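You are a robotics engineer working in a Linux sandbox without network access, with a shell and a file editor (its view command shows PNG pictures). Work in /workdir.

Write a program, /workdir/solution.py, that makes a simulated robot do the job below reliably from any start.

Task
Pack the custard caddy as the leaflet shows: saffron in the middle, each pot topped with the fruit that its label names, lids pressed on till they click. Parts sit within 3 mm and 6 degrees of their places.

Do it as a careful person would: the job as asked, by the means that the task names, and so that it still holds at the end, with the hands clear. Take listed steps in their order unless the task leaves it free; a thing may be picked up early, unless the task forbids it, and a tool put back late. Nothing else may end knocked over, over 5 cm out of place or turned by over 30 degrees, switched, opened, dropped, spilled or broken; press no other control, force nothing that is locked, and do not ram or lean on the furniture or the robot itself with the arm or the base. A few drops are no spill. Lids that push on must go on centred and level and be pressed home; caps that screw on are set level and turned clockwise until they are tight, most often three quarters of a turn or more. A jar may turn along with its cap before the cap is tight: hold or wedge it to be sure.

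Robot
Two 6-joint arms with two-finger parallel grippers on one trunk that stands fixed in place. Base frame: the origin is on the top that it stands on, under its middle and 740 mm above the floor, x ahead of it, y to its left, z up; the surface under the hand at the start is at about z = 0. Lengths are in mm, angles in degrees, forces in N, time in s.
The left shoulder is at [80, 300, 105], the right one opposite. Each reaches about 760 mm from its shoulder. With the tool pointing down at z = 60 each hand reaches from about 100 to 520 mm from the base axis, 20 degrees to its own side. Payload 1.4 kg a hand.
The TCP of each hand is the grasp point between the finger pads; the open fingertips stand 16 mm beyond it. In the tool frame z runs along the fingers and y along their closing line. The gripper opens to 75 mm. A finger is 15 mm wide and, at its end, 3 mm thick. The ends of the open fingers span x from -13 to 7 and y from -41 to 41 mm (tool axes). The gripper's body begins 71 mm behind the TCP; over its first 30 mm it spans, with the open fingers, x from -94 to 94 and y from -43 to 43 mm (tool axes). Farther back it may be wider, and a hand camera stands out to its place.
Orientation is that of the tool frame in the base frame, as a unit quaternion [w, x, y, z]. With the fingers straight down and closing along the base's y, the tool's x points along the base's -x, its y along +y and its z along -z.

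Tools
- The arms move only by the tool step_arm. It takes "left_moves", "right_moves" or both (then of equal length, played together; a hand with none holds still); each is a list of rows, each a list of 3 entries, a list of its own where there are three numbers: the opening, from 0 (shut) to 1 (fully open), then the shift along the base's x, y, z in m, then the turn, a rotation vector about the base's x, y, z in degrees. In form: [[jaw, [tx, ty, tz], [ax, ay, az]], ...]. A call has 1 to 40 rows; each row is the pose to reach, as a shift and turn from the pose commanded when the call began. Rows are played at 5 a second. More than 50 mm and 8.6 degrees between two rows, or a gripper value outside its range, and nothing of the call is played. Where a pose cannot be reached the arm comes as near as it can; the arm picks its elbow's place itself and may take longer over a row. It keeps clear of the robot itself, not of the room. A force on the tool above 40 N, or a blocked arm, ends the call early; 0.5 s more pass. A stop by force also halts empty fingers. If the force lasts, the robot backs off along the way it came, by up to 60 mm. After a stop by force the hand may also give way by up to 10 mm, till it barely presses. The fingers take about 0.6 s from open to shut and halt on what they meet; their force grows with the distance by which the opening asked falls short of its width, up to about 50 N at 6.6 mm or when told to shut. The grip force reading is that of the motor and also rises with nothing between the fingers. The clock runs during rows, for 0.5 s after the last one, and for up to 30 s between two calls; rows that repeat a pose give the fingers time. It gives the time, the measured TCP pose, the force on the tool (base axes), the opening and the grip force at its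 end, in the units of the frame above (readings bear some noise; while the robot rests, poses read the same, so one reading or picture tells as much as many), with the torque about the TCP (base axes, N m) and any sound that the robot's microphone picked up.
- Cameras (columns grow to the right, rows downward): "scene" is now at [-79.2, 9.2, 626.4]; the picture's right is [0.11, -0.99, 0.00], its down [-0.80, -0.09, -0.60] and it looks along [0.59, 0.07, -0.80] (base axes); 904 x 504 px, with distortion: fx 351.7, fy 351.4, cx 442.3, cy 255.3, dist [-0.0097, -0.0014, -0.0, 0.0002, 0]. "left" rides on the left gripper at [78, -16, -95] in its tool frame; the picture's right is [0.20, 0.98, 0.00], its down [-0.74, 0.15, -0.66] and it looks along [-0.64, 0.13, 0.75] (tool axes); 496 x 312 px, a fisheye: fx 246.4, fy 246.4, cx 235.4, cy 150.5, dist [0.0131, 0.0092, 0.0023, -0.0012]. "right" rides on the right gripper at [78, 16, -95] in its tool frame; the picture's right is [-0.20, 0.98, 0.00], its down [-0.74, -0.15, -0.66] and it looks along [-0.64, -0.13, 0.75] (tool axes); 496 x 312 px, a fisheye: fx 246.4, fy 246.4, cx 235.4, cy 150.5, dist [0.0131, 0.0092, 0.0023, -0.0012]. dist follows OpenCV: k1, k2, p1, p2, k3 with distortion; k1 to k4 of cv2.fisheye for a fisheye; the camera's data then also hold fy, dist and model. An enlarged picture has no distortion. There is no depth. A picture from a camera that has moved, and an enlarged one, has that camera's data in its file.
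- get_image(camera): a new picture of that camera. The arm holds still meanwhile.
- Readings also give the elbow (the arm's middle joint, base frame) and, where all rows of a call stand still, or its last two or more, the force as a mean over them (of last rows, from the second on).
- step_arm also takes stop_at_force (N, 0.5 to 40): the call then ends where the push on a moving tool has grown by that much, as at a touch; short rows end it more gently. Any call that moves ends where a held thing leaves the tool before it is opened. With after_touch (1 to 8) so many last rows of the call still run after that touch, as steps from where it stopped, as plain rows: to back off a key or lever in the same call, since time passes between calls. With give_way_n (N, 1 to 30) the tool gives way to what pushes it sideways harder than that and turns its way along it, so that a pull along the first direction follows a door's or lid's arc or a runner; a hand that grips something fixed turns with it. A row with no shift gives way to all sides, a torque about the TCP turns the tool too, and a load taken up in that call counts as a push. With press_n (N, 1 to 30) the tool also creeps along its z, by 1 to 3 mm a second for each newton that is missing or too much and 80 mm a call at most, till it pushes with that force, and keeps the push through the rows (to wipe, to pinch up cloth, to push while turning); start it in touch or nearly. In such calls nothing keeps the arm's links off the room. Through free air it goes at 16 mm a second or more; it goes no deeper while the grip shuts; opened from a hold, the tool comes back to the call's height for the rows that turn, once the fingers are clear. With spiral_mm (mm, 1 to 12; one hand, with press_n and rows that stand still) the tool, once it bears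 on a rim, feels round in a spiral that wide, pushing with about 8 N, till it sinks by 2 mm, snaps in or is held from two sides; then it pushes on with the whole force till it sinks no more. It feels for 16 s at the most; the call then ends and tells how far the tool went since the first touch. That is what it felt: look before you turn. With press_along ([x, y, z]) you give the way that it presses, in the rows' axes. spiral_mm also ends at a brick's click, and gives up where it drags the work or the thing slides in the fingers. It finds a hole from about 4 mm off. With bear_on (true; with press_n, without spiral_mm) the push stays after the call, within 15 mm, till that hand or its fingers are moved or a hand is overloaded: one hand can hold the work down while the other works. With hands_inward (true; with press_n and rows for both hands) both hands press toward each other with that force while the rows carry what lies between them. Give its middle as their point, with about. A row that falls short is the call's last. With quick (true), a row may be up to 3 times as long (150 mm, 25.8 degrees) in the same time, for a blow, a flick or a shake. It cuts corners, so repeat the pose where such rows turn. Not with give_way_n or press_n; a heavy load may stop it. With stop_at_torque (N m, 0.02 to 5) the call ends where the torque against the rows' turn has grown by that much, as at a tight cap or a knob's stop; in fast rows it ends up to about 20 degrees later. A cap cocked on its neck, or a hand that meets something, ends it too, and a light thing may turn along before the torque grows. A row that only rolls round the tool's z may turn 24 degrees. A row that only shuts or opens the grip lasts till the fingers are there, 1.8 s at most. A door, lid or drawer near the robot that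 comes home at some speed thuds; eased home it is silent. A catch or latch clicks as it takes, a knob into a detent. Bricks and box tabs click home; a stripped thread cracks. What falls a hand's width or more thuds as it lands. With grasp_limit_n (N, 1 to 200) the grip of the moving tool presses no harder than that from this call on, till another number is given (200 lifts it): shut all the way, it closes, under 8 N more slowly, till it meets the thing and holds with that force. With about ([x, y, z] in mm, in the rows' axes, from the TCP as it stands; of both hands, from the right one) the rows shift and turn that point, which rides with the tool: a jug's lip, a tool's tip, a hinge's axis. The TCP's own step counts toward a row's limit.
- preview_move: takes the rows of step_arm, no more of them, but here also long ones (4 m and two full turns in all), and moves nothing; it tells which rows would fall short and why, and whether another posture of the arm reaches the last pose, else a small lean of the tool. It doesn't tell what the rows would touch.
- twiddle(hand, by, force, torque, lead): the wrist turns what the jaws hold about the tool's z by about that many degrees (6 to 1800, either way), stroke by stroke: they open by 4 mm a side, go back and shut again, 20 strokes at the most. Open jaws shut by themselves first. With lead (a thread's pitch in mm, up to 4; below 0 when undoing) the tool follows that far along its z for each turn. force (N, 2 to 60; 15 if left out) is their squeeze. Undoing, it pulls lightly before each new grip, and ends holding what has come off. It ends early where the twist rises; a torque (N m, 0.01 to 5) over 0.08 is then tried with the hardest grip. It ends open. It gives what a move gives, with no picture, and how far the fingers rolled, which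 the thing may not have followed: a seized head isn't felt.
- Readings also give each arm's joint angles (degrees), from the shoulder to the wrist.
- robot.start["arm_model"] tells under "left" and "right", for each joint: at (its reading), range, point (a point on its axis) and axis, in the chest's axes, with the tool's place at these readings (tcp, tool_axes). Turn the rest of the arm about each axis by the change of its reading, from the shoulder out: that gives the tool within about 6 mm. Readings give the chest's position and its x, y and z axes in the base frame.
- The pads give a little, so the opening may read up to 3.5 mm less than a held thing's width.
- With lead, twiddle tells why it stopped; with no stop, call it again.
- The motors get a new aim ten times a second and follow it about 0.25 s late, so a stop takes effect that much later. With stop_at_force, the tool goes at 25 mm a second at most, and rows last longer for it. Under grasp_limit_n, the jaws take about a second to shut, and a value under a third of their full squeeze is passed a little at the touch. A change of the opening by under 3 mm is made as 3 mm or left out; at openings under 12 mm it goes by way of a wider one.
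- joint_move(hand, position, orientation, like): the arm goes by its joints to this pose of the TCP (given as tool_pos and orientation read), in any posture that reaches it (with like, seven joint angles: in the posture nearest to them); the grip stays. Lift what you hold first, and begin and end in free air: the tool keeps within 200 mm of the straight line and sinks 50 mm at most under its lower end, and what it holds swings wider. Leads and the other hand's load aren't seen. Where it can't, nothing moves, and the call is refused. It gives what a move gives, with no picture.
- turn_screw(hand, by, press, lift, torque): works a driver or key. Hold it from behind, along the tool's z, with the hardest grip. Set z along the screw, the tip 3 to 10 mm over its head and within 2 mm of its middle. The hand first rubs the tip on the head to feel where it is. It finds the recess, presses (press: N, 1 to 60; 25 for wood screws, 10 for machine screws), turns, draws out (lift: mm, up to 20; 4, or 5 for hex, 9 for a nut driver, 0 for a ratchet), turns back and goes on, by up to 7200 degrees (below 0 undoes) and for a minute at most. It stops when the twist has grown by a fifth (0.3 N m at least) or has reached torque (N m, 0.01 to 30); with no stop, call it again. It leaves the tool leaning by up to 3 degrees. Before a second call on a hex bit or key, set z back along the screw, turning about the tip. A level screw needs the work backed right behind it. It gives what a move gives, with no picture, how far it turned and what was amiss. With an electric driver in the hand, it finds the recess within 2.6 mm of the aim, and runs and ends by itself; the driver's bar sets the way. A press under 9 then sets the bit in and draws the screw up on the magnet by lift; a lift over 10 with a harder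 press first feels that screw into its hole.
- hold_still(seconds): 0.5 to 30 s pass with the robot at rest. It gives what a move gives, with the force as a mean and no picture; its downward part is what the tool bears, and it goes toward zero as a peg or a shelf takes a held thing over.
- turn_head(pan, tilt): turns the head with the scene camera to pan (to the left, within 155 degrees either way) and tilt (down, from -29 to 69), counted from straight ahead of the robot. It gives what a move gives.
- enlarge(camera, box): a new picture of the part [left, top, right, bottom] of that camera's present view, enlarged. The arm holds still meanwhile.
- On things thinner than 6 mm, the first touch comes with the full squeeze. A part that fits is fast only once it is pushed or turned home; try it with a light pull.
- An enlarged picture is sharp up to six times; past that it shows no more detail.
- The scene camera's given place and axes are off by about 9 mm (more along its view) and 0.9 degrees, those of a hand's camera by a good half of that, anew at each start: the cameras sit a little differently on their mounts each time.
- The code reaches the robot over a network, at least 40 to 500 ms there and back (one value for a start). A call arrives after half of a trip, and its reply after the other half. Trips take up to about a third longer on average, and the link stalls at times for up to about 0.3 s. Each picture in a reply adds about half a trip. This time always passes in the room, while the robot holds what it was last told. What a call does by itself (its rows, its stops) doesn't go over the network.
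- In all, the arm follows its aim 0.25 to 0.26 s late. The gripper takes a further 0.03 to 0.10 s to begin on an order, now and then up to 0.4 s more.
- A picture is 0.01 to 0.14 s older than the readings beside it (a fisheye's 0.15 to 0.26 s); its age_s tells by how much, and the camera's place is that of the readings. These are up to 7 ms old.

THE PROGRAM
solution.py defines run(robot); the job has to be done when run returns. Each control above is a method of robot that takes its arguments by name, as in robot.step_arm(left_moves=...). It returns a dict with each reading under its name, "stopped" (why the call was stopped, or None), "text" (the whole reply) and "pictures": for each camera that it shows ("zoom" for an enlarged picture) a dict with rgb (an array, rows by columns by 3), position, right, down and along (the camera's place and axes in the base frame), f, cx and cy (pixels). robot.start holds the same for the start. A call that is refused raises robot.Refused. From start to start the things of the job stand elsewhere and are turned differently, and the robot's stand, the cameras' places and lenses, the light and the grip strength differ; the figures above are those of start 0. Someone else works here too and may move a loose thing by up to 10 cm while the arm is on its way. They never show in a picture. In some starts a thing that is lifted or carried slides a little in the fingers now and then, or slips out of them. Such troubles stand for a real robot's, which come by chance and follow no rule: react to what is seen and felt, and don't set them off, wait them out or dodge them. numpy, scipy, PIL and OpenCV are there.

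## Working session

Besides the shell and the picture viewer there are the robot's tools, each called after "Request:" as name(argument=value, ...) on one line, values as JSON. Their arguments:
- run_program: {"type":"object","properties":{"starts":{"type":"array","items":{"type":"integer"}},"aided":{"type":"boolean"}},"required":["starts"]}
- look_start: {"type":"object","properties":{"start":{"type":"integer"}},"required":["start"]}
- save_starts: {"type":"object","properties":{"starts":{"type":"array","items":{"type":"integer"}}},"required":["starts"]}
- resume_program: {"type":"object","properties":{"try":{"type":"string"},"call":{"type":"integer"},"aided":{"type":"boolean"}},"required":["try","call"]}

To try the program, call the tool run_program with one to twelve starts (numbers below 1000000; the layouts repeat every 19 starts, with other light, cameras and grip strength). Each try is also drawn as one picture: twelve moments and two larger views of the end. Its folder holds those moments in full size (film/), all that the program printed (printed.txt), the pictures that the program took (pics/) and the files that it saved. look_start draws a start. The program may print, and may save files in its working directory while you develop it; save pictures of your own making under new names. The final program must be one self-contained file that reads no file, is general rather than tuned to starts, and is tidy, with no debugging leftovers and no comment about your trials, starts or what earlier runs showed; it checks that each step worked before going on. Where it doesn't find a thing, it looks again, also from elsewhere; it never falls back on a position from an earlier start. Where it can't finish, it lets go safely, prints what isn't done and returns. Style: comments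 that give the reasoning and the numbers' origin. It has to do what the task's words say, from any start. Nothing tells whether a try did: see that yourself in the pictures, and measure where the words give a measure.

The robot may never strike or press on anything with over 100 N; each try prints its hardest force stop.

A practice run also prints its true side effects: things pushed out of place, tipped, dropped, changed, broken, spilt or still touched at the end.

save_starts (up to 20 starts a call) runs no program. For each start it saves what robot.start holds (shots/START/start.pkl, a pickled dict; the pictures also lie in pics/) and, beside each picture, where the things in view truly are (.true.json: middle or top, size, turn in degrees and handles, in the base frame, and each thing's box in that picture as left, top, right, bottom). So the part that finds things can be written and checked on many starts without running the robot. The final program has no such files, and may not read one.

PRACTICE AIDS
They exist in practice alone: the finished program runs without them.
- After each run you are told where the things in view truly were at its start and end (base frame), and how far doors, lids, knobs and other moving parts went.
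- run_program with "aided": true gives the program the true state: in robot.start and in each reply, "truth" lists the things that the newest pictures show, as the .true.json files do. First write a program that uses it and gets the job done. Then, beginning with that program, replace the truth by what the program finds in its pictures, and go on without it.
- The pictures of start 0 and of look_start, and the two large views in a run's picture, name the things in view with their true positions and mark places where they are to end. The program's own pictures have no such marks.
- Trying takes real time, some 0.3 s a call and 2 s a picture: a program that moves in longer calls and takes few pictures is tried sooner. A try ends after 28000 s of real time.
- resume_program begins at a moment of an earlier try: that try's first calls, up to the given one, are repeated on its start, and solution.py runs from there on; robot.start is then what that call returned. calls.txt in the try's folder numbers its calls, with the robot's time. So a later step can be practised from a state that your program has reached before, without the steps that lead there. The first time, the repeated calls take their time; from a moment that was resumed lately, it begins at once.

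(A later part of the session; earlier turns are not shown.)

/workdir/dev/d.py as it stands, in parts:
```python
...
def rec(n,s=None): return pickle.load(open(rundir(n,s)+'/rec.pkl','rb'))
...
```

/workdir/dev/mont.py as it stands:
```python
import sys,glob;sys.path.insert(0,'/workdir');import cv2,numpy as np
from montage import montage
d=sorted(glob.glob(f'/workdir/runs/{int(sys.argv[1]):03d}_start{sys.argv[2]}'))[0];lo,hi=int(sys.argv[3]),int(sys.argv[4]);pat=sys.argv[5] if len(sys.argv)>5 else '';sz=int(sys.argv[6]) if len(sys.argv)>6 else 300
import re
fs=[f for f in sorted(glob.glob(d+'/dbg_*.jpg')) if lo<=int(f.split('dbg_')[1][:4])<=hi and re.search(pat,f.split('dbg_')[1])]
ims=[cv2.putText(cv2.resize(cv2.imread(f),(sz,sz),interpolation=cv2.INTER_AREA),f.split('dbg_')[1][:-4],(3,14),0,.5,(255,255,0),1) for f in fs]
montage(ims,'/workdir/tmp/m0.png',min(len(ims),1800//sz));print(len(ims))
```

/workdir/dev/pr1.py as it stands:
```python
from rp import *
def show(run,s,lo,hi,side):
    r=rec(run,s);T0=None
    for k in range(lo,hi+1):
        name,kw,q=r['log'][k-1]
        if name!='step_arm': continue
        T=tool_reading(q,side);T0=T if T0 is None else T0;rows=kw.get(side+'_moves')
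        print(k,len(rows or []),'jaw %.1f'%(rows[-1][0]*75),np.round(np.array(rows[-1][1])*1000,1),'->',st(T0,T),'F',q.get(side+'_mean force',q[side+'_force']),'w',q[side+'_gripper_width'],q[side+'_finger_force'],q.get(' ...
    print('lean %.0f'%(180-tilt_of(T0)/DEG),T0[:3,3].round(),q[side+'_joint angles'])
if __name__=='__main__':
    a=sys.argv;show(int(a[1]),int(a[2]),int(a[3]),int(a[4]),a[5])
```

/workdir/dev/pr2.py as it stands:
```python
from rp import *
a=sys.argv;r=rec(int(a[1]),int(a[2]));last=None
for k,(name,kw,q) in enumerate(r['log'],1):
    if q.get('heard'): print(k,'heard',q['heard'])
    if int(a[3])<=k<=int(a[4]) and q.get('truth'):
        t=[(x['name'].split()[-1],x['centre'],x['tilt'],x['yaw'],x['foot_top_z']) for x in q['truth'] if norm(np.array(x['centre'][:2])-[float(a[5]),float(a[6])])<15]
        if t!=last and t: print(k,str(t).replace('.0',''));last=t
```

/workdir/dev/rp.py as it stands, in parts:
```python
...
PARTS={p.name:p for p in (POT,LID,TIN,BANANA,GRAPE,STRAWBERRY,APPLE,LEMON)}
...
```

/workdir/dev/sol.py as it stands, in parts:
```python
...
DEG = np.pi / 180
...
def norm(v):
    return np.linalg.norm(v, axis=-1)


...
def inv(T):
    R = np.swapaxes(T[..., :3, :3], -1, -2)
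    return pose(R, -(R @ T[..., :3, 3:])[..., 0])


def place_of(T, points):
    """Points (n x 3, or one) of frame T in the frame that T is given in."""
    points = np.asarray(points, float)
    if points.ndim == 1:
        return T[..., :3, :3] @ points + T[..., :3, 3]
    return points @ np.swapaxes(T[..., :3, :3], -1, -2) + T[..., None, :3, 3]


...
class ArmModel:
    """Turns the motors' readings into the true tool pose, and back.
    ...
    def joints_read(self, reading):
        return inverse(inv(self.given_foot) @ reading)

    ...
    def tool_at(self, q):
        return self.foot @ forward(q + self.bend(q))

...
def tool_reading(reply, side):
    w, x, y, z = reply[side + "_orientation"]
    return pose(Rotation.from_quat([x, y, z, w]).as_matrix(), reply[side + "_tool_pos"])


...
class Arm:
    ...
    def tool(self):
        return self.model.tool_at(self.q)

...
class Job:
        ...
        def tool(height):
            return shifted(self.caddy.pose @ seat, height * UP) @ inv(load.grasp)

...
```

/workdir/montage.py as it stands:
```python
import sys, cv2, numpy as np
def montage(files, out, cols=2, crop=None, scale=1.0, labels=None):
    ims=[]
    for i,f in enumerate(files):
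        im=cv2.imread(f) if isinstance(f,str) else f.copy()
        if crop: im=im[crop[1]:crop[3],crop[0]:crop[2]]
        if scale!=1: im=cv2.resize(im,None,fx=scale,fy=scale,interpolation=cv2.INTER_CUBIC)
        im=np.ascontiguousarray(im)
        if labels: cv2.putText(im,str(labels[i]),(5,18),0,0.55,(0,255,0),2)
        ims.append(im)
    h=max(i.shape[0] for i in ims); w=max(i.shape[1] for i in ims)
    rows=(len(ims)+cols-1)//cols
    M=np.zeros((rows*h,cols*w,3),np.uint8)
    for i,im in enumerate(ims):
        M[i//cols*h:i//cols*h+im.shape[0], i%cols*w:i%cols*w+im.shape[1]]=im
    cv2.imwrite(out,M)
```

```bash
cd /workdir/dev && python3 pr2.py 25 0 310 331 418 -43 | head -40; python3 pr1.py 25 0 322 330 left; python3 pr2.py 25 0 358 373 418 -43 | grep -v heard; python3 pr1.py 25 0 360 372 right;  python3 pr2.py 25 0 393 411 418 -43 | grep -v heard; python3 pr1.py 25 0 397 410 left
```

```text
310 [('pot', [407, -44, 38], 0, 45, [11, 64])]
313 [('pot', [407, -44, 38], 0, 45, [11, 64]), ('slice', [410, -38, 90], 1, -121, [82, 99])]
314 [('pot', [407, -44, 38], 0, 45, [11, 64]), ('slice', [412, -43, 86], 1, -120, [78, 94])]
317 [('pot', [407, -44, 38], 0, 45, [11, 64]), ('slice', [406, -43, 71], 1, -120, [63, 79])]
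320 [('pot', [407, -44, 38], 0, 45, [11, 64]), ('slice', [408, -45, 78], 2, -120, [69, 86])]
321 [('pot', [407, -44, 38], 0, 45, [11, 64]), ('slice', [404, -42, 71], 3, -120, [62, 80])]
322 [('pot', [407, -44, 38], 0, 45, [11, 64]), ('slice', [407, -46, 79], 2, -120, [70, 87])]
323 [('pot', [407, -44, 38], 0, 45, [11, 64]), ('slice', [405, -45, 76], 2, -120, [67, 85])]
324 [('pot', [407, -44, 38], 0, 45, [11, 64]), ('slice', [404, -45, 63], 2, -120, [55, 72])]
325 [('pot', [407, -44, 38], 0, 45, [11, 64]), ('slice', [404, -45, 64], 2, -120, [55, 73])]
326 [('pot', [407, -44, 38], 0, 45, [11, 64]), ('slice', [406, -46, 67], 2, -120, [59, 76])]
327 [('pot', [407, -44, 38], 0, 45, [11, 64]), ('slice', [405, -45, 64], 2, -120, [55, 72])]
328 [('pot', [406, -45, 38], 0, 45, [11, 64]), ('slice', [404, -45, 63], 0, -121, [55, 71])]
510 heard snap
322 3 jaw 0.0 [ 3.9 -3.7 10.4] -> [0. 0. 0.] [0. 0. 0.] F [1.1, -0.7, 0.6] w 24.0 4.1  
323 3 jaw 0.0 [-1.8  2.8 -5.8] -> [-1.8  1.3 -3.2] [0.4 0.4 0. ] F [0.6, -1.3, 0.3] w 24.0 4.5  
324 4 jaw 0.0 [  0.2  -0.3 -11.6] -> [ -2.2   2.1 -15.6] [0.4 0.9 0.1] F [1.4, -2.0, 1.7] w 24.0 4.2  
325 3 jaw 0.0 [ 0.1 -1.3  2.2] -> [ -2.8   1.3 -14.7] [ 0.4  0.7 -0.2] F [2.1, -1.4, 1.5] w 24.0 4.3  
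326 3 jaw 0.0 [ 2.3  1.1 -0.9] -> [ -0.5   1.  -12. ] [0.4 0.3 0.1] F [0.3, -1.0, 0.3] w 24.0 4.2  
327 3 jaw 0.0 [-1.2 -0.2 -1. ] -> [ -1.8   1.4 -15.5] [0.7 0.5 0. ] F [0.3, -0.6, 0.6] w 24.0 4.6  
328 3 jaw 33.5 [0. 0. 0.] -> [ -0.5   1.1 -16.3] [0.2 0.3 0.1] F [2.16, -1.73, 0.57] w 33.0 0.0  
329 8 jaw 33.5 [ 0.3  0.4 40.4] -> [-1.   2.4 25.8] [0.5 0.3 0. ] F [-1.2, 1.9, -0.6] w 33.0 0.2  
358 [('pot', [406, -45, 38], 0, 45, [11, 64]), ('slice', [406, -45, 78], 1, -81, [70, 86])]
360 [('pot', [406, -45, 38], 0, 45, [11, 64]), ('slice', [405, -46, 75], 1, -81, [67, 83])]
361 [('pot', [406, -45, 38], 0, 45, [11, 64])]
364 [('pot', [406, -45, 38], 0, 45, [11, 64]), ('slice', [404, -43, 67], 0, -81, [59, 75])]
365 [('pot', [406, -45, 38], 0, 45, [11, 64]), ('slice', [404, -43, 66], 1, -81, [57, 74])]
366 [('pot', [406, -45, 38], 0, 45, [11, 64])]
367 [('pot', [406, -45, 38], 0, 45, [11, 64]), ('slice', [404, -43, 65], 0, -81, [57, 73])]
368 [('pot', [406, -45, 38], 0, 45, [11, 64])]
360 3 jaw 0.0 [-1.  -0.4 -4.3] -> [0. 0. 0.] [0. 0. 0.] F [-1.4, -1.6, -0.7] w 26.0 1.7  
361 3 jaw 0.0 [0.1 1.6 0.2] -> [-1.3  1.4  0.5] [-0.4  0.1 -0.3] F [-2.9, -1.1, -2.7] w 26.0 1.7  
362 4 jaw 0.0 [ -0.7  -1.5 -14.4] -> [ -0.8   1.3 -11.5] [-0.1  0.4 -0.2] F [-0.8, -0.1, 0.9] w 26.0 2.2  
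363 3 jaw 0.0 [-0.  -0.5  7.1] -> [ -2.2   0.5 -11. ] [-0.3  0.3 -0.3] F [-0.2, 0.5, -1.6] w 26.0 1.6  
364 3 jaw 0.0 [ 1.2  1.  -0.7] -> [ 0.1  1.9 -7.3] [-0.  -0.   0.1] F [-2.7, -1.5, -1.3] w 26.0 2.3  
365 3 jaw 0.0 [-0.8 -1.1 -2.4] -> [ 0.4  1.3 -8.8] [ 0.  -0.1  0. ] F [1.3, 1.2, 0.1] w 26.0 2.2  
366 3 jaw 0.0 [-3.2 -0.3 -2.4] -> [ -1.8   0.6 -11.4] [-0.3  0.3  0.2] F [1.6, 0.3, 1.8] w 26.0 1.8  
367 3 jaw 0.0 [3.2 0.5 3. ] -> [ 0.6  0.3 -9.4] [-0.2  0.2 -0.4] F [3.2, 2.8, 0.5] w 26.0 1.7  
368 3 jaw 0.0 [-2.2  1.1  0.6] -> [ -2.1   1.8 -11.2] [-0.2  0.2 -0. ] F [0.6, 0.3, 1.1] w 26.0 2.2  
369 3 jaw 0.0 [ 1.9 -0.5  2.4] -> [-0.9  1.  -9.3] [-0.1  0.1 -0. ] F [0.1, -0.2, -0.3] w 26.0 1.7  
370 3 jaw 33.5 [0. 0. 0.] -> [-0.8  0.9 -9.3] [ 0.1  0.3 -0.2] F [0.11, 0.34, -0.29] w 33.0 0.0  
371 8 jaw 33.5 [ 0.2 -0.3 38.2] -> [-1.   1.  30.8] [ 0.1  0.1 -0.1] F [0.0, -1.2, 0.1] w 33.0 0.2  
393 [('pot', [406, -45, 38], 0, 46, [11, 64]), ('slice', [405, -46, 74], 1, -150, [66, 82])]
395 [('pot', [406, -45, 38], 0, 46, [11, 64]), ('slice', [404, -45, 74], 1, -149, [65, 82])]
396 [('pot', [406, -45, 38], 0, 46, [11, 64]), ('slice', [406, -47, 78], 1, -149, [70, 86])]
397 [('pot', [406, -45, 38], 0, 46, [11, 64]), ('slice', [407, -48, 76], 1, -149, [68, 85])]
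398 [('pot', [406, -45, 38], 0, 46, [11, 64]), ('slice', [406, -49, 63], 1, -150, [55, 71])]
399 [('pot', [406, -45, 38], 0, 46, [11, 64]), ('slice', [407, -50, 66], 1, -149, [57, 74])]
400 [('pot', [406, -45, 38], 0, 46, [11, 64]), ('slice', [406, -48, 63], 1, -149, [55, 72])]
401 [('pot', [406, -45, 38], 0, 46, [11, 64]), ('slice', [406, -48, 64], 1, -150, [56, 72])]
402 [('pot', [406, -45, 38], 0, 46, [11, 64]), ('slice', [408, -51, 67], 1, -150, [59, 76])]
403 [('pot', [406, -45, 38], 0, 46, [11, 64]), ('slice', [408, -51, 67], 1, -150, [59, 75])]
404 [('pot', [406, -45, 38], 0, 46, [11, 64]), ('slice', [405, -48, 63], 1, -150, [55, 72])]
405 [('pot', [406, -45, 38], 0, 46, [11, 64]), ('slice', [407, -49, 67], 1, -150, [58, 75])]
406 [('pot', [406, -45, 38], 0, 46, [11, 64]), ('slice', [406, -49, 64], 1, -150, [56, 73])]
407 [('pot', [406, -45, 38], 0, 46, [11, 64]), ('slice', [406, -49, 66], 1, -149, [57, 74])]
408 [('pot', [406, -45, 38], 0, 46, [11, 64]), ('slice', [407, -49, 63], 0, -149, [55, 71])]
397 3 jaw 0.0 [ 0.1 -1.8 -1.9] -> [0. 0. 0.] [0. 0. 0.] F [-2.2, 1.9, -0.1] w 23.0 6.6  
398 4 jaw 0.0 [ -0.4   0.7 -13.5] -> [ -1.    0.  -13.1] [ 0.1  0.5 -0.3] F [1.2, -0.5, 2.5] w 23.0 6.8  
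399 3 jaw 0.0 [1.9 0.4 7. ] -> [  0.3  -0.9 -10.2] [-0.1  0.3  0.1] F [-0.8, 0.6, -1.0] w 23.0 6.4  
400 3 jaw 0.0 [-0.4  1.2 -1.6] -> [ -0.8   1.  -12.7] [0.1 0.5 0.2] F [0.3, -0.2, 0.2] w 23.0 6.8  
401 3 jaw 0.0 [ 0.5 -0.9 -2.8] -> [ -0.1   1.  -12.1] [ 0.1  0.2 -0.2] F [0.1, 0.1, -0.4] w 23.0 6.9  
402 3 jaw 0.0 [-0.5 -1.5  1.4] -> [ 1.9 -0.7 -9.5] [-0.3  0.1 -0.1] F [-3.5, 2.6, -0.6] w 23.0 5.9  
403 3 jaw 0.0 [-1.2  0.6  2.6] -> [ 0.9 -1.8 -9. ] [-0.3  0.  -0.3] F [0.3, -0.4, -0.6] w 23.0 6.6  
404 3 jaw 0.0 [ 0.2  2.9 -1.8] -> [ -1.    1.7 -12.7] [0.  0.5 0. ] F [2.0, -1.4, 0.3] w 23.0 6.1  
405 3 jaw 0.0 [-0.  -2.1 -1.6] -> [ 1.   1.  -9.8] [-0.   0.2  0. ] F [-3.1, 1.3, -0.8] w 23.0 6.7  
406 3 jaw 0.0 [-1.  -1.  -2.5] -> [ -0.9  -0.1 -11.9] [ 0.2  0.3 -0.2] F [0.0, -0.5, -0.2] w 23.0 6.7  
407 3 jaw 0.0 [0.8 0.9 1.9] -> [ -0.3  -0.2 -10.5] [0.1 0.5 0.2] F [-0.8, 0.5, 0.0] w 23.0 7.3  
408 3 jaw 33.5 [0. 0. 0.] -> [  0.1  -0.2 -11.9] [0.  0.5 0.2] F [1.37, -1.11, 0.54] w 33.0 0.0  
409 8 jaw 33.5 [ 0.1  0.7 40.1] -> [-0.1 -0.2 28.4] [0.  0.5 0.2] F [-1.0, 0.6, -0.5] w 33.0 0.1  Traceback (most recent call last):
  File "/workdir/dev/pr1.py", line 11, in <module>
    a=sys.argv;show(int(a[1]),int(a[2]),int(a[3]),int(a[4]),a[5])
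               ~~~~^^^^^^^^^^^^^^^^^^^^^^^^^^^^^^^^^^^^^^^^^^^^^^
  File "/workdir/dev/pr1.py", line 9, in show
    print('lean %.0f'%(180-tilt_of(T0)/DEG),T0[:3,3].round(),q[side+'_joint angles'])
                                                             ~^^^^^^^^^^^^^^^^^^^^^^
KeyError: 'left_joint angles'
Traceback (most recent call last):
  File "/workdir/dev/pr1.py", line 11, in <module>
    a=sys.argv;show(int(a[1]),int(a[2]),int(a[3]),int(a[4]),a[5])
               ~~~~^^^^^^^^^^^^^^^^^^^^^^^^^^^^^^^^^^^^^^^^^^^^^^
  File "/workdir/dev/pr1.py", line 9, in show
    print('lean %.0f'%(180-tilt_of(T0)/DEG),T0[:3,3].round(),q[side+'_joint angles'])
                                                             ~^^^^^^^^^^^^^^^^^^^^^^
KeyError: 'right_joint angles'
Traceback (most recent call last):
  File "/workdir/dev/pr1.py", line 11, in <module>
    a=sys.argv;show(int(a[1]),int(a[2]),int(a[3]),int(a[4]),a[5])
               ~~~~^^^^^^^^^^^^^^^^^^^^^^^^^^^^^^^^^^^^^^^^^^^^^^
  File "/workdir/dev/pr1.py", line 9, in show
    print('lean %.0f'%(180-tilt_of(T0)/DEG),T0[:3,3].round(),q[side+'_joint angles'])
                                                             ~^^^^^^^^^^^^^^^^^^^^^^
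KeyError: 'left_joint angles'
```

```bash
cd /workdir && awk '$1>=313 && $1<=450' runs/025_start0/trace.txt | grep -E " caddy |in hand|placed|above|down" | cut -c1-130; python3 dev/mont.py 25 0 313 450 caddy 360
```

```text
315 in hand banana sc 0.81 sh 0.64 d [0.3 0.6 0.2] [-1.1  1.   0. ] tilt 1 (0.81 0.82)
316 caddy caddy sc 0.75 sh 0.33 d [-3.8 -2.2  0.6] [-0.2  0.3 -0.1] tilt 0
318 in hand banana sc 0.77 sh 0.64 d [0.4 0.2 0.1] [-2.6  0.7 -0. ] tilt 1 (0.77 0.73)
319 caddy caddy sc 0.76 sh 0.28 d [ 0.3 -0.3  0.6] [-0.  -0.3 -0.1] tilt 0
323 above [-0.3 -0.2  0.2] [ 0.1 -0.1 -0. ] F [0.6, -1.3, 0.3] w 24.0   
324 down [-0.7  0.8 -1.5] [0.  0.3 0.1] F [1.4, -2.0, 1.7] w 24.0   
327 down [-0.3  0.1 -1.4] [ 0.3 -0.1 -0. ] F [0.3, -0.6, 0.6] w 24.0   
330 caddy caddy sc 0.77 sh 0.29 d [ 0.9  0.8 -0.8] [0.2 0.1 0.1] tilt 0
331 placed banana sc 0.72 sh 1.00 d [-2.8 -0.5  0.1] [ 1.   0.1 -0. ] tilt 1 (0.72 0.73) TRUE tilt 0 z [55.0, 71.0] local [50.7 46
342 caddy caddy sc 0.84 sh 0.29 d [ 3.3 -0.5 -0.3] [-0.1 -0.1 -0.2] tilt 0
353 in hand banana sc 0.79 sh 0.80 d [0.2 0.1 0.3] [0.2 0.3 0. ] tilt 1 (0.79 0.80)
355 in hand banana sc 0.74 sh 0.80 d [-0.   0.2  0.3] [ 0.2  0.2 -0. ] tilt 1 (0.74 0.74)
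356 caddy caddy sc 0.80 sh 0.35 d [-0.8  1.1  0.6] [ 0.2  0.1 -0. ] tilt 0
358 in hand banana sc 0.71 sh 0.79 d [0.  0.2 0.3] [0.4 0.2 0. ] tilt 0 (0.71 0.72)
359 caddy caddy sc 0.80 sh 0.35 d [-1.   0.9 -0.3] [ 0.  -0.   0.2] tilt 0
361 above [-0.7  0.3 -0.6] [-0.3  0.  -0.2] F [-2.9, -1.1, -2.7] w 26.0   
362 down [-0.   0.2 -1.9] [ 0.   0.2 -0.1] F [-0.8, -0.1, 0.9] w 26.0   
369 down [-0.2 -0.1  0.4] [-0.1 -0.1  0.1] F [0.1, -0.2, -0.3] w 26.0   
372 caddy caddy sc 0.83 sh 0.38 d [ 0.7 -1.3  0. ] [-0.1  0.1 -0.1] tilt 0
373 placed banana sc 0.81 sh 1.00 d [-4.1  1.9 -0.1] [-0.1  0.1 -0. ] tilt 0 (0.81 0.81) TRUE tilt 0 z [55.0, 71.0] local [48.9 44
378 caddy caddy sc 0.76 sh 0.34 d [ 0.3  1.6 -0.5] [-0.1  0.2  0.4] tilt 0
388 in hand banana sc 0.86 sh 0.69 d [ 0.2 -0.2  0.4] [0.4 0.4 0. ] tilt 1 (0.86 0.86)
390 in hand banana sc 0.90 sh 0.67 d [-0.  -0.2  0.4] [ 0.6 -0.1 -0. ] tilt 0 (0.90 0.91)
391 caddy caddy sc 0.79 sh 0.28 d [-0.2 -2.1  0.2] [-0.3 -0.1 -0.1] tilt 0
393 in hand banana sc 0.89 sh 0.67 d [-0.1 -0.2  0.4] [ 0.9  0.  -0. ] tilt 1 (0.89 0.88)
394 caddy caddy sc 0.77 sh 0.27 d [-0.7 -0.5  0.1] [-0.  -0.  -0.1] tilt 0
397 above [-0.1 -0.3  0.1] [-0.  -0.3  0. ] F [-2.2, 1.9, -0.1] w 23.0   
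398 down [-1.1 -0.1 -2.3] [ 0.1  0.3 -0.3] F [1.2, -0.5, 2.5] w 23.0   
407 down [-0.4 -0.4  0.3] [0.1 0.2 0.3] F [-0.8, 0.5, 0.0] w 23.0   
410 caddy caddy sc 0.78 sh 0.26 d [ 0.1 -0.3 -0.3] [-0. -0. -0.] tilt 0
411 placed banana sc 0.83 sh 1.00 d [-0.5 -4.2  0.3] [ 0.3  0.4 -0. ] tilt 1 (0.83 0.83) TRUE tilt 0 z [55.0, 71.0] local [54.3 49
415 caddy caddy sc 0.81 sh 0.33 d [-0.6 -0.3  0.1] [ 0.2 -0.  -0.1] tilt 0
429 in hand banana sc 0.81 sh 0.69 d [-0.   0.1  0.1] [ 0.7 -0.3  0. ] tilt 0 (0.81 0.80)
431 in hand banana sc 0.81 sh 0.69 d [-0.1  0.1  0.1] [ 0.6  0.  -0. ] tilt 0 (0.81 0.80)
432 caddy caddy sc 0.90 sh 0.25 d [-0.   1.1  0.1] [0.2 0.1 0. ] tilt 0
434 in hand banana sc 0.74 sh 0.69 d [-0.1 -0.1  0.2] [ 0.3  0.2 -0. ] tilt 1 (0.74 0.74)
435 caddy caddy sc 0.88 sh 0.25 d [-0.4  0.1 -0. ] [0.1 0.1 0. ] tilt 0
436 above [-0.4 -0.4 -0. ] [ 0.1 -0.3  0.3] F [-1.5, 1.4, 0.2] w 25.0   
437 down [-0.6  1.  -2.7] [ 0.2 -0.2 -0.1] F [1.4, -1.0, 2.4] w 25.0   
446 down [ 0.8 -0.  -0.6] [-0.1  0.3 -0.1] F [-0.2, -1.5, -0.5] w 25.0   
449 caddy caddy sc 0.85 sh 0.24 d [ 1.3  1.3 -0. ] [-0.  -0.   0.2] tilt 0
450 placed banana sc 0.81 sh 1.00 d [-0.5 -0.3  0.1] [0.3 0.2 0. ] tilt 0 (0.81 0.82) TRUE tilt 0 z [55.0, 71.0] local [50.3 49.  
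15
```

```bash
cd /workdir/dev && cat > pr3.py <<'EOF'
from rp import *
import sys
NM={'pot':'custard pot','lid':'dome lid','tin':'saffron tin','banana':'banana slice','grape':'seedless grape','strawberry':'ripe strawberry','apple':'apple piece'}
def go(run,s,lo,hi,side):
    r=rec(run,s);gm,e=r['models'][side];m=ArmModel(side,gm,e);L={k:(t,nm,e) for t,k,nm,e in r['L']};grasp=None;caddy=None
    for k in range(1,hi+1):
        name,kw,q=r['log'][k-1]
        if name=='step_arm' and side+'_tool_pos' in q: qq=m.joints_read(tool_reading(q,side))
        if k in L:
            t,nm,e=L[k];tool=e['camera']@inv(m.mount)
            if t=='caddy': caddy=e['pose']
            if t=='in hand': grasp=inv(tool)@e['pose'];part=PARTS[nm]
        elif name=='step_arm' and k>=lo: tool=m.tool_at(qq)
        if k>=lo and grasp is not None and q.get('truth'):
            p=place_of(tool@grasp,part.solid.middle);loc=place_of(inv(caddy),p);w=np.sign(loc[:2])*50;est=p-place_of(caddy,np.r_[w,0])
            th=[x for x in q['truth'] if x['name']==NM[part.name]];po=[x for x in q['truth'] if x['name']=='custard pot']
            if th and po:
                c=np.array(th[0]['centre']);po=min(po,key=lambda x:norm(np.array(x['centre'])-c));tr=c-np.r_[po['centre'][:2],0]
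                print(k,name,L.get(k,('',))[0],'est',est.round(1),'true',tr,'diff',(tr-est).round(1),'q',(qq/DEG).round(2))
a=sys.argv;np.set_printoptions(precision=2,suppress=True,linewidth=200);go(int(a[1]),int(a[2]),int(a[3]),int(a[4]),a[5])
EOF
python3 pr3.py 25 0 315 328 left; echo; python3 pr3.py 25 0 355 370 right; echo; python3 pr3.py 25 0 390 408 left; echo; python3 pr3.py 25 0 431 447 left
```

```text
315 enlarge in hand est [ 1.2 -1.  87.3] true [ 5.  1. 86.] diff [ 3.8  2.  -1.3] q [ -35.91   42.66  -35.01   75.81  -13.92 -107.33]
316 enlarge caddy est [ 5.2  1.3 86.8] true [ 5.  1. 86.] diff [-0.2 -0.3 -0.8] q [ -35.91   42.66  -35.01   75.81  -13.92 -107.33]
317 step_arm  est [ 0.3  2.  72. ] true [-1.  1. 71.] diff [-1.3 -1.  -1. ] q [ -36.34   40.68  -28.37   71.11  -13.92 -108.34]
318 enlarge in hand est [-0.8  1.2 71.9] true [-1.  1. 71.] diff [-0.2 -0.2 -0.9] q [ -36.34   40.68  -28.37   71.11  -13.92 -108.34]
319 enlarge caddy est [-1.1  1.5 71.1] true [-1.  1. 71.] diff [ 0.1 -0.5 -0.1] q [ -36.34   40.68  -28.37   71.11  -13.92 -108.34]
320 step_arm  est [ 2.  -0.6 77. ] true [ 1. -1. 78.] diff [-1.  -0.4  1. ] q [ -36.8    41.56  -31.46   73.08  -12.89 -108.19]
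321 step_arm  est [-1.9  2.4 70.5] true [-3.  2. 71.] diff [-1.1 -0.4  0.5] q [ -36.79   41.9   -30.73   73.5   -12.91 -107.94]
322 step_arm  est [ 1.5 -1.4 78.6] true [ 0. -2. 79.] diff [-1.5 -0.6  0.4] q [ -36.93   41.49  -31.73   73.26  -12.8  -108.18]
323 step_arm  est [-0.4  0.1 75.5] true [-2. -1. 76.] diff [-1.6 -1.1  0.5] q [ -36.96   41.44  -31.04   73.2   -12.73 -108.23]
324 step_arm  est [-0.8  1.1 63.2] true [-3. -1. 63.] diff [-2.2 -2.1 -0.2] q [ -36.83   41.43  -28.16   70.67  -12.99 -108.24]
325 step_arm  est [-1.4  0.3 64. ] true [-3. -1. 64.] diff [-1.6 -1.3 -0. ] q [ -36.97   41.36  -28.26   70.7   -12.92 -108.06]
326 step_arm  est [ 1.  -0.1 66.7] true [-1. -2. 67.] diff [-2.  -1.9  0.3] q [ -36.92   41.53  -29.18   71.12  -12.66 -108.2 ]
327 step_arm  est [-0.4  0.4 63.2] true [-2. -1. 64.] diff [-1.6 -1.4  0.8] q [ -37.01   41.52  -28.45   70.71  -12.55 -108.25]
328 step_arm  est [ 0.9  0.  62.4] true [-2.  0. 63.] diff [-2.9 -0.   0.6] q [ -36.86   41.41  -27.95   69.94  -12.8  -108.16]

355 enlarge in hand est [-4.4 -0.4 86.7] true [-2. -1. 87.] diff [ 2.4 -0.6  0.3] q [ 35.76  24.45 -10.55  55.8   -0.32  -1.02]
356 enlarge caddy est [-3.6 -1.6 86.4] true [-2. -1. 87.] diff [1.6 0.6 0.6] q [ 35.76  24.45 -10.55  55.8   -0.32  -1.02]
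357 step_arm  est [-1.9  0.9 77.7] true [ 0.  0. 78.] diff [ 1.9 -0.9  0.3] q [35.96 24.28 -8.12 52.7  -0.38 -0.98]
358 enlarge in hand est [-2.3  1.  77.4] true [ 0.  0. 78.] diff [ 2.3 -1.   0.6] q [35.96 24.28 -8.12 52.7  -0.38 -0.98]
359 enlarge caddy est [-1.5 -0.  77.7] true [ 0.  0. 78.] diff [1.5 0.  0.3] q [35.96 24.28 -8.12 52.7  -0.38 -0.98]
360 step_arm  est [-2.4 -0.6 74.5] true [-1. -1. 75.] diff [ 1.4 -0.4  0.5] q [36.01 24.1  -7.09 51.96 -0.35 -1.03]
361 step_arm  est [-3.8  0.7 74.9] true [-3.  1. 75.] diff [0.8 0.3 0.1] q [36.38 24.36 -7.63 52.57 -0.78 -0.49]
362 step_arm  est [-3.2  0.7 62.9] true [-3.  2. 63.] diff [0.2 1.3 0.1] q [36.17 24.65 -5.31 49.97 -0.35 -0.61]
363 step_arm  est [-4.6 -0.2 63.4] true [-4.  1. 63.] diff [ 0.6  1.2 -0.4] q [36.29 24.34 -4.99 50.03 -0.61 -0.54]
364 step_arm  est [-2.3  1.3 67.2] true [-2.  2. 67.] diff [ 0.3  0.7 -0.2] q [36.22 24.48 -5.97 50.45 -0.4  -0.98]
365 step_arm  est [-1.9  0.7 65.7] true [-2.  2. 66.] diff [-0.1  1.3  0.3] q [36.14 24.38 -5.46 49.93 -0.42 -0.96]
366 step_arm  est [-4.2 -0.1 63. ] true [-4.  1. 63.] diff [0.2 1.1 0. ] q [36.24 24.4  -4.99 49.93 -0.4  -1.04]
367 step_arm  est [-1.8 -0.4 65. ] true [-2.  2. 65.] diff [-0.2  2.4 -0. ] q [36.05 24.69 -5.83 50.41 -0.57 -0.67]
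368 step_arm  est [-4.5  1.2 63.2] true [-3.  1. 63.] diff [ 1.5 -0.2 -0.2] q [36.41 24.39 -5.   49.83 -0.53 -0.67]
369 step_arm  est [-3.3  0.4 65.1] true [-3.  2. 65.] diff [ 0.3  1.6 -0.1] q [36.23 24.36 -5.37 50.13 -0.5  -0.84]
370 step_arm  est [-3.2  0.3 65.2] true [-3.  2. 63.] diff [ 0.2  1.7 -2.2] q [36.1  24.39 -5.42 50.17 -0.24 -0.71]

390 enlarge in hand est [-0.3 -3.8 88.9] true [ 1. -3. 88.] diff [ 1.3  0.8 -0.9] q [-42.67  42.01 -38.85  68.91 -18.81  48.74]
391 enlarge caddy est [-0.1 -1.6 88.3] true [ 1. -3. 88.] diff [ 1.1 -1.4 -0.3] q [-42.67  42.01 -38.85  68.91 -18.81  48.74]
392 step_arm  est [-3.  -0.1 74.3] true [-1. -1. 74.] diff [ 2.  -0.9 -0.3] q [-42.83  40.72 -33.53  64.85 -18.76  48.66]
393 enlarge in hand est [-2.4 -0.8 74.5] true [-1. -1. 74.] diff [ 1.4 -0.2 -0.5] q [-42.83  40.72 -33.53  64.85 -18.76  48.66]
394 enlarge caddy est [-1.7 -0.3 74.4] true [-1. -1. 74.] diff [ 0.7 -0.7 -0.4] q [-42.83  40.72 -33.53  64.85 -18.76  48.66]
395 step_arm  est [-4.3  0.9 73.9] true [-2.  0. 74.] diff [ 2.3 -0.9  0.1] q [-42.96  39.83 -31.97  63.9  -18.75  48.58]
396 step_arm  est [-1.4 -0.2 77.9] true [ 0. -2. 78.] diff [ 1.4 -1.8  0.1] q [-42.77  39.9  -32.84  64.04 -18.85  48.64]
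397 step_arm  est [-0.9 -2.  76. ] true [ 1. -3. 76.] diff [ 1.9 -1.  -0. ] q [-42.9   40.16 -32.85  63.65 -18.81  48.57]
398 step_arm  est [-2.1 -1.7 63. ] true [ 0. -4. 63.] diff [ 2.1 -2.3  0. ] q [-42.87  40.22 -30.04  61.3  -19.17  48.8 ]
399 step_arm  est [-0.7 -2.7 65.8] true [ 1. -5. 66.] diff [ 1.7 -2.3  0.2] q [-42.88  40.29 -30.74  61.52 -19.02  48.42]
400 step_arm  est [-1.8 -0.7 63.4] true [ 0. -3. 63.] diff [ 1.8 -2.3 -0.4] q [-42.8   39.9  -29.57  60.97 -19.01  48.37]
401 step_arm  est [-1.1 -0.7 64. ] true [ 0. -3. 64.] diff [ 1.1 -2.3  0. ] q [-42.79  39.93 -29.75  61.09 -18.98  48.88]
402 step_arm  est [ 0.9 -2.6 66.5] true [ 2. -6. 67.] diff [ 1.1 -3.4  0.5] q [-42.72  40.34 -30.94  61.51 -19.13  48.78]
403 step_arm  est [-0.1 -3.7 67. ] true [ 2. -6. 67.] diff [ 2.1 -2.3  0. ] q [-42.9   40.32 -31.03  61.58 -19.12  48.85]
404 step_arm  est [-2.  -0.1 63.4] true [-1. -3. 63.] diff [ 1.  -2.9 -0.4] q [-42.72  39.74 -29.31  60.92 -19.18  48.6 ]
405 step_arm  est [ 0.  -0.8 66.2] true [ 1. -4. 67.] diff [ 1.  -3.2  0.8] q [-42.69  40.06 -30.47  61.53 -18.99  48.71]
406 step_arm  est [-1.9 -1.8 64.1] true [ 0. -4. 64.] diff [ 1.9 -2.2 -0.1] q [-42.95  40.09 -30.08  61.29 -18.93  48.65]
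407 step_arm  est [-1.3 -2.  65.5] true [ 0. -4. 66.] diff [ 1.3 -2.   0.5] q [-42.87  40.29 -30.73  61.71 -18.99  48.3 ]
408 step_arm  est [-0.9 -2.  64.2] true [ 1. -4. 63.] diff [ 1.9 -2.  -1.2] q [-42.8   40.37 -30.53  61.47 -19.12  48.36]

431 enlarge in hand est [ 1.1  3.  85.6] true [ 1.  2. 86.] diff [-0.1 -1.   0.4] q [-44.44  35.24 -26.85  55.89  -3.79   3.46]
432 enlarge caddy est [ 1.   1.9 85.6] true [ 1.  2. 86.] diff [-0.   0.1  0.4] q [-44.44  35.24 -26.85  55.89  -3.79   3.46]
433 step_arm  est [-1.3  1.6 78.7] true [ 0.  2. 79.] diff [1.3 0.4 0.3] q [-44.67  34.82 -24.6   54.04  -3.59   2.85]
434 enlarge in hand est [-1.1  1.2 78.9] true [ 0.  2. 79.] diff [1.1 0.8 0.1] q [-44.67  34.82 -24.6   54.04  -3.59   2.85]
435 enlarge caddy est [-0.6  1.  79.1] true [ 0.  2. 79.] diff [ 0.6  1.  -0.1] q [-44.67  34.82 -24.6   54.04  -3.59   2.85]
436 step_arm  est [ 0.6  0.1 75.4] true [ 1.  1. 76.] diff [0.4 0.9 0.6] q [-44.84  35.37 -24.68  53.64  -3.09   2.91]
437 step_arm  est [ 0.3  1.5 62. ] true [ 1.  1. 63.] diff [ 0.7 -0.5  1. ] q [-44.75  35.16 -21.33  50.63  -3.24   3.33]
438 step_arm  est [ 0.7  0.  63.1] true [ 1.  0. 64.] diff [ 0.3 -0.   0.9] q [-44.78  35.56 -22.22  51.17  -3.35   3.17]
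439 step_arm  est [ 0.8  1.6 64.3] true [ 0.  1. 64.] diff [-0.8 -0.6 -0.3] q [-44.57  35.38 -22.24  51.44  -3.56   3.19]
440 step_arm  est [ 0.9 -0.4 65.7] true [ 2.  0. 67.] diff [1.1 0.4 1.3] q [-44.8   35.68 -23.02  51.85  -3.4    3.4 ]
441 step_arm  est [ 0.8  1.2 62.8] true [ 0.  0. 64.] diff [-0.8 -1.2  1.2] q [-44.56  35.42 -21.94  51.07  -3.72   3.42]
442 step_arm  est [ 0.  -0.2 65.1] true [ 0.  0. 66.] diff [-0.   0.2  0.9] q [-44.79  35.24 -22.15  51.23  -3.52   3.12]
443 step_arm  est [ 1.1 -0.3 66. ] true [ 1. -1. 67.] diff [-0.1 -0.7  1. ] q [-44.7   35.47 -22.71  51.55  -3.54   3.1 ]
444 step_arm  est [ 1.3  0.7 62.2] true [ 1.  0. 63.] diff [-0.3 -0.7  0.8] q [-44.61  35.93 -22.7   51.62  -3.48   3.01]
445 step_arm  est [ 0.1 -0.8 62.6] true [ 1. -1. 63.] diff [ 0.9 -0.2  0.4] q [-44.74  35.86 -22.64  51.51  -3.85   3.33]
446 step_arm  est [ 1.7  0.4 64.1] true [ 1. -1. 65.] diff [-0.7 -1.4  0.9] q [-44.49  35.79 -22.83  51.66  -3.87   3.35]
447 step_arm  est [ 2.   0.6 64.9] true [ 1.  0. 63.] diff [-1.  -0.6 -1.9] q [-44.52  35.62 -22.71  51.53  -3.68   3.36]
```

```bash
cd /workdir/dev && sed -i 's/^    print(.lean.*$//' pr1.py && awk '$1>=480 && $1<=600' ../runs/025_start0/trace.txt | grep -v " caddy " | cut -c1-200 | head -50; cat > pr4.py <<'EOF'
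from rp import *
a=sys.argv;r=rec(int(a[1]),int(a[2]));last=None
for k,(name,kw,q) in enumerate(r['log'],1):
    if int(a[3])<=k<=int(a[4]):
        side=[s for s in('left','right') if s+'_moves' in kw];s=side[0] if side else None
        t=[(x['name'].split()[-1],x['centre'],x['tilt'],x['foot_top_z']) for x in q.get('truth',[]) if norm(np.array(x['centre'][:2])-[float(a[5]),float(a[6])])<15]
        print(k,name[:4],('jaw %.0f dz %.1f z %.1f w %.1f ff %.1f Fz %.1f'%(kw[s+'_moves'][-1][0]*75,kw[s+'_moves'][-1][1][2]*1000,q[s+'_tool_pos'][2],q[s+'_gripper_width'],q[s+'_finger_force'],q[s+'_force'][2])) if s else '',q.get('heard',''),q.get('stopped') or '',str(t).replace('.0','') if t!=last else '');last=t
EOF
python3 - <<'EOF'
from rp import *
for s in (0,13,3,8):
    r=rec(25,s);print(s,[(k,n,q['heard']) for k,(n,kw,q) in enumerate(r['log'],1) if q.get('heard')])
print([k for k in r['log'][20][2].keys()]);print([ (n,list(q.keys())) for n,kw,q in r['log'] if n=='enlarge'][20])
EOF
```

```text
480 placed grape sc 0.79 sh 1.00 d [-0.7  0.6  0.1] [ 0.   0.  -2.9] tilt 0 (0.79 0.85) TRUE tilt 0 z [55.0, 77.0] local [ 48.3 -51.3  66. ] yaw 116 seen [ 49.5 -50.7  66.3] yaw -63
480 plan lid apple cost 6.3 right final (True, True, 0) lean 30 at [ 431. -258.   31.]
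482 inspect lid sc 0.69 sh 1.00 d [ 1.3 -1.1  0.6] [ 0.  -0.3  0. ] tilt 0
484 inspect lid sc 0.68 sh 1.00 d [-0.1  0.8  0.4] [-0.1 -0.1 -0. ] tilt 0
486 inspect lid sc 0.68 sh 1.00 d [ 0.3 -0.2  0.2] [-0.1 -0.2  0. ] tilt 1
492 before grip [-1.   0.1  0.2] [-0.2  0.3  0.3] F [0.7, 0.5, 0.7] w 75.0   
493 inspect lid sc 0.66 sh 1.00 d [ 0.4 -0.5 -0.4] [-0.1  0.1 -0. ] tilt 1
494 gripped w 57.8 f 4.6
496 in hand lid sc 0.77 sh 0.87 d [ 0.2 -0.   0.2] [-0.  -0.1  0. ] tilt 1 (0.77 0.77)
498 in hand lid sc 0.67 sh 0.87 d [0.1 0.2 0.2] [ 0.  0. -0.] tilt 0 (0.67 0.67)
501 in hand lid sc 0.75 sh 0.87 d [0.  0.2 0.2] [-0.   0.1  0. ] tilt 1 (0.75 0.75)
504 above [-0.4 -0.3 -0.7] [ 0.1 -0.   0.2] F [1.1, 1.2, 0.8] w 58.8   
505 down [-0.7 -0.9 -0. ] [ 0.2  0.  -0.1] F [-2.7, -1.6, 0.8] w 58.8   
509 placed lid sc 0.79 sh 1.00 d [-0.1 -0.2  1.3] [ 0.1 -0.1 -0. ] tilt 0 (0.79 0.79) TRUE tilt 0 z [58.0, 101.0] local [-49.7  49.1  80. ] yaw -101 seen [-49.7  49.8  78.9] yaw 170
510 way 7.2
514 above [-0.8 -0.2  1.6] [ 0.2  0.  -0.1] F [0.3, 0.5, 1.1] w 0.0   
522 pressed False
530 above [ 1.  -0.1  1.7] [ 0.1 -0.  -0.2] F [1.4, 0.7, 1.1] w 0.0   
538 pressed False
539 plan lid apple cost 3.8 left final (True, True, 0) lean 22 at [437.  56.  79.]
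542 inspect lid sc 0.80 sh 1.00 d [0.5 0.6 0.2] [0.1 0.3 0. ] tilt 0
545 inspect lid sc 0.80 sh 1.00 d [ 0.8 -0.   0.6] [-0.   0.1  0. ] tilt 0
547 before grip [ 0.3 -1.1 -0. ] [-0.  -0.2 -0.1] F [-0.9, 0.3, 0.3] w 75.0   
548 inspect lid sc 0.76 sh 0.99 d [-1.  -0.5  0.1] [-0.2  0.   0. ] tilt 0
549 gripped w 58.5 f 7.5
551 in hand lid sc 0.74 sh 0.83 d [-0.  -0.1  0.1] [-0.1 -0.2  0. ] tilt 0 (0.74 0.74)
553 in hand lid sc 0.75 sh 0.83 d [-0.1 -0.   0.1] [-0.2  0.   0. ] tilt 1 (0.75 0.75)
556 in hand lid sc 0.76 sh 0.83 d [-0.1 -0.   0.1] [-0.2  0.   0. ] tilt 1 (0.76 0.76)
561 above [-0.4  0.8  0.6] [0.2 0.1 0. ] F [-0.1, 1.2, -1.0] w 58.5   
562 down [-0.7  0.8 -0.6] [0.2 0.1 0. ] F [0.3, 0.5, -1.8] w 58.5   
566 placed lid sc 0.85 sh 1.00 d [-0.5 -0.4  2.1] [-0.   0.1  0. ] tilt 0 (0.85 0.85) TRUE tilt 0 z [58.0, 101.0] local [-48.7  49.2  80. ] yaw -157 seen [-49.4  49.6  79.7] yaw 115
567 way 7.8
571 above [-0.3  0.2  0.5] [-0.2 -0.2  0.1] F [1.5, -0.7, 2.6] w 0.0   
580 pressed False
585 above [-0.6  0.2  0.8] [-0.  -0.1  0.3] F [1.4, -0.9, 2.6] w 0.0   
594 pressed False
595 plan lid apple cost 3.9 left final (True, True, 0) lean 22 at [437.  55.  79.]
597 inspect lid sc 0.76 sh 1.00 d [-0.7  0.1  0.2] [ 0.3 -0.1 -0. ] tilt 0
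600 inspect lid sc 0.82 sh 1.00 d [ 0.5 -0.5  0.2] [-0.1 -0.   0. ] tilt 0
0 [(510, 'step_arm', 'snap')]
13 [(422, 'step_arm', 'snap'), (460, 'step_arm', 'snap'), (490, 'step_arm', 'snap')]
3 []
8 []
['stopped', 'text', 't', 'left_tool_pos', 'left_orientation', 'left_force', 'left_wrist_torque', 'left_gripper_width', 'left_finger_force', 'left_joint angles', 'left_elbow', 'right_tool_pos', 'right_orientation', 'right_force', 'right_wrist_torque', 'right_gripper_width', 'right_finger_force', 'right_joint angles', 'right_elbow', "left joints allow a turn about the tool's z of", 'chest position', 'chest axes', 'head pan, tilt', 'truth', 'pictures']
('enlarge', ['stopped', 'text', '2.17 times; it has an f, cx and cy of its own', 'truth', 'pictures'])
```

```bash
cd /workdir/dev && python3 pr4.py 25 0 503 524 427 56; echo; grep -n "lid" ../runs/025_start13/trace.txt | grep -E "placed|plan" | cut -c1-200 | head -5; python3 - <<'EOF'
from rp import *
r=rec(25,13)
for k in (422,460,490):
    print([(x['name'],x['centre']) for x in r['log'][k-1][2]['truth'] if x['name']=='dome lid'])
EOF
```

```text
503 step jaw 0 dz -1.5 z 85.2 w 58.8 ff 5.4 Fz -0.7   [('pot', [421, 54, 38], 0, [11, 64]), ('piece', [422, 55, 66], 0, [55, 77]), ('lid', [423, 55, 88], 0, [66, 109])]
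504 step jaw 0 dz 0.3 z 84.7 w 58.8 ff 5.8 Fz 0.8   [('pot', [421, 54, 38], 0, [11, 64]), ('piece', [422, 55, 66], 0, [55, 77]), ('lid', [422, 54, 87], 0, [65, 109])]
505 step jaw 0 dz -15.4 z 76.7 w 58.8 ff 5.7 Fz 0.8   [('pot', [421, 54, 38], 0, [11, 64]), ('piece', [422, 55, 66], 0, [55, 77]), ('lid', [422, 54, 80], 0, [58, 101])]
506 step jaw 69 dz 0.0 z 75.2 w 68.8 ff 0.0 Fz -0.4   [('pot', [421, 54, 38], 0, [11, 64]), ('piece', [422, 55, 66], 0, [55, 77]), ('lid', [421, 54, 80], 0, [58, 101])]
507 step jaw 69 dz 40.2 z 113.7 w 68.8 ff 0.0 Fz -1.4   
508 enla    
509 enla    
510 step jaw 0 dz 0.0 z 116.0 w 0.0 ff 0.0 Fz -1.9 snap  [('pot', [421, 54, 38], 0, [11, 64]), ('piece', [422, 56, 66], 0, [55, 77]), ('lid', [422, 53, 80], 0, [58, 101])]
511 step jaw 0 dz 8.1 z 123.1 w 0.0 ff 0.1 Fz 0.7   
512 step jaw 0 dz -3.0 z 115.6 w 0.0 ff 0.0 Fz 0.7   
513 step jaw 0 dz 3.9 z 119.7 w 0.0 ff 0.0 Fz 0.6   
514 step jaw 0 dz -8.4 z 115.2 w 0.0 ff 0.1 Fz 1.1   
515 step jaw 0 dz -51.7 z 113.0 w 0.0 ff 0.0 Fz 12.5   [('pot', [421, 54, 37], 0, [11, 64]), ('piece', [422, 56, 66], 0, [55, 77]), ('lid', [422, 54, 80], 0, [58, 101])]
516 step jaw 0 dz -19.6 z 112.1 w 0.0 ff 0.2 Fz 17.5   
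517 step jaw 0 dz -14.8 z 111.0 w 0.0 ff 0.0 Fz 20.3   
518 step jaw 0 dz -10.6 z 108.6 w 0.0 ff 0.1 Fz 21.8   [('pot', [422, 54, 37], 0, [11, 64]), ('piece', [423, 56, 66], 0, [55, 77]), ('lid', [422, 54, 80], 0, [58, 101])]
519 step jaw 0 dz -10.1 z 104.5 w 0.0 ff 0.0 Fz 26.0   
520 step jaw 0 dz -9.7 z 102.9 w 0.0 ff 0.1 Fz 27.8   
521 step jaw 0 dz -9.2 z 115.9 w 0.0 ff 0.0 Fz 0.4  stopped in row 4 (right hand): the arm was blocked (hand on something outside); the commanded pose is now the measured one [('pot', [422, 54, 38], 0, [11, 64]), ('piece', [423, 56, 66], 0, [55, 77]), ('lid', [422, 54, 80], 0, [58, 101])]
522 step jaw 0 dz 125.7 z 223.5 w 0.0 ff 0.0 Fz -0.9   
523 step jaw 0 dz -21.1 z 208.7 w 0.0 ff 0.0 Fz -1.6   
524 step jaw 0 dz 0.0 z 208.7 w 0.0 ff 0.0 Fz -0.8   

186:389 plan lid apple cost 4.3 right final (True, True, 0) lean 30 at [ 506. -416.   27.]
200:413 placed lid sc 0.80 sh 1.00 d [-0.3  0.3  1.7] [ 0.1 -0.1  0. ] tilt 0 (0.80 0.80) TRUE tilt 0 z [58.0, 101.0] local [-49.8  50.6  80. ] yaw 0 seen [-50.2  49.7  79.3] yaw -170
204:424 plan lid strawberry cost 5.0 right final (True, True, 0) lean 15 at [ 352. -434.   21.]
218:451 placed lid sc 0.79 sh 1.00 d [-0.5  0.2  1.4] [-0.1  0.2  0. ] tilt 0 (0.79 0.79) TRUE tilt 0 z [58.0, 101.0] local [-49.3 -49.9  80. ] yaw -56 seen [-50.1 -50.6  78.9] yaw -145
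222:462 plan lid banana cost 4.5 right final (True, True, 0) lean 15 at [ 444. -268.   31.]
[('dome lid', [318.0, -271.0, 32.0]), ('dome lid', [325.0, -437.0, 22.0]), ('dome lid', [418.0, -271.0, 32.0]), ('dome lid', [392.0, 79.0, 79.0])]
[('dome lid', [318.0, -271.0, 32.0]), ('dome lid', [292.0, 90.0, 79.0]), ('dome lid', [418.0, -271.0, 32.0]), ('dome lid', [392.0, 79.0, 79.0])]
[('dome lid', [318.0, -271.0, 32.0]), ('dome lid', [292.0, 90.0, 79.0]), ('dome lid', [380.0, -21.0, 80.0]), ('dome lid', [392.0, 79.0, 79.0])]
```

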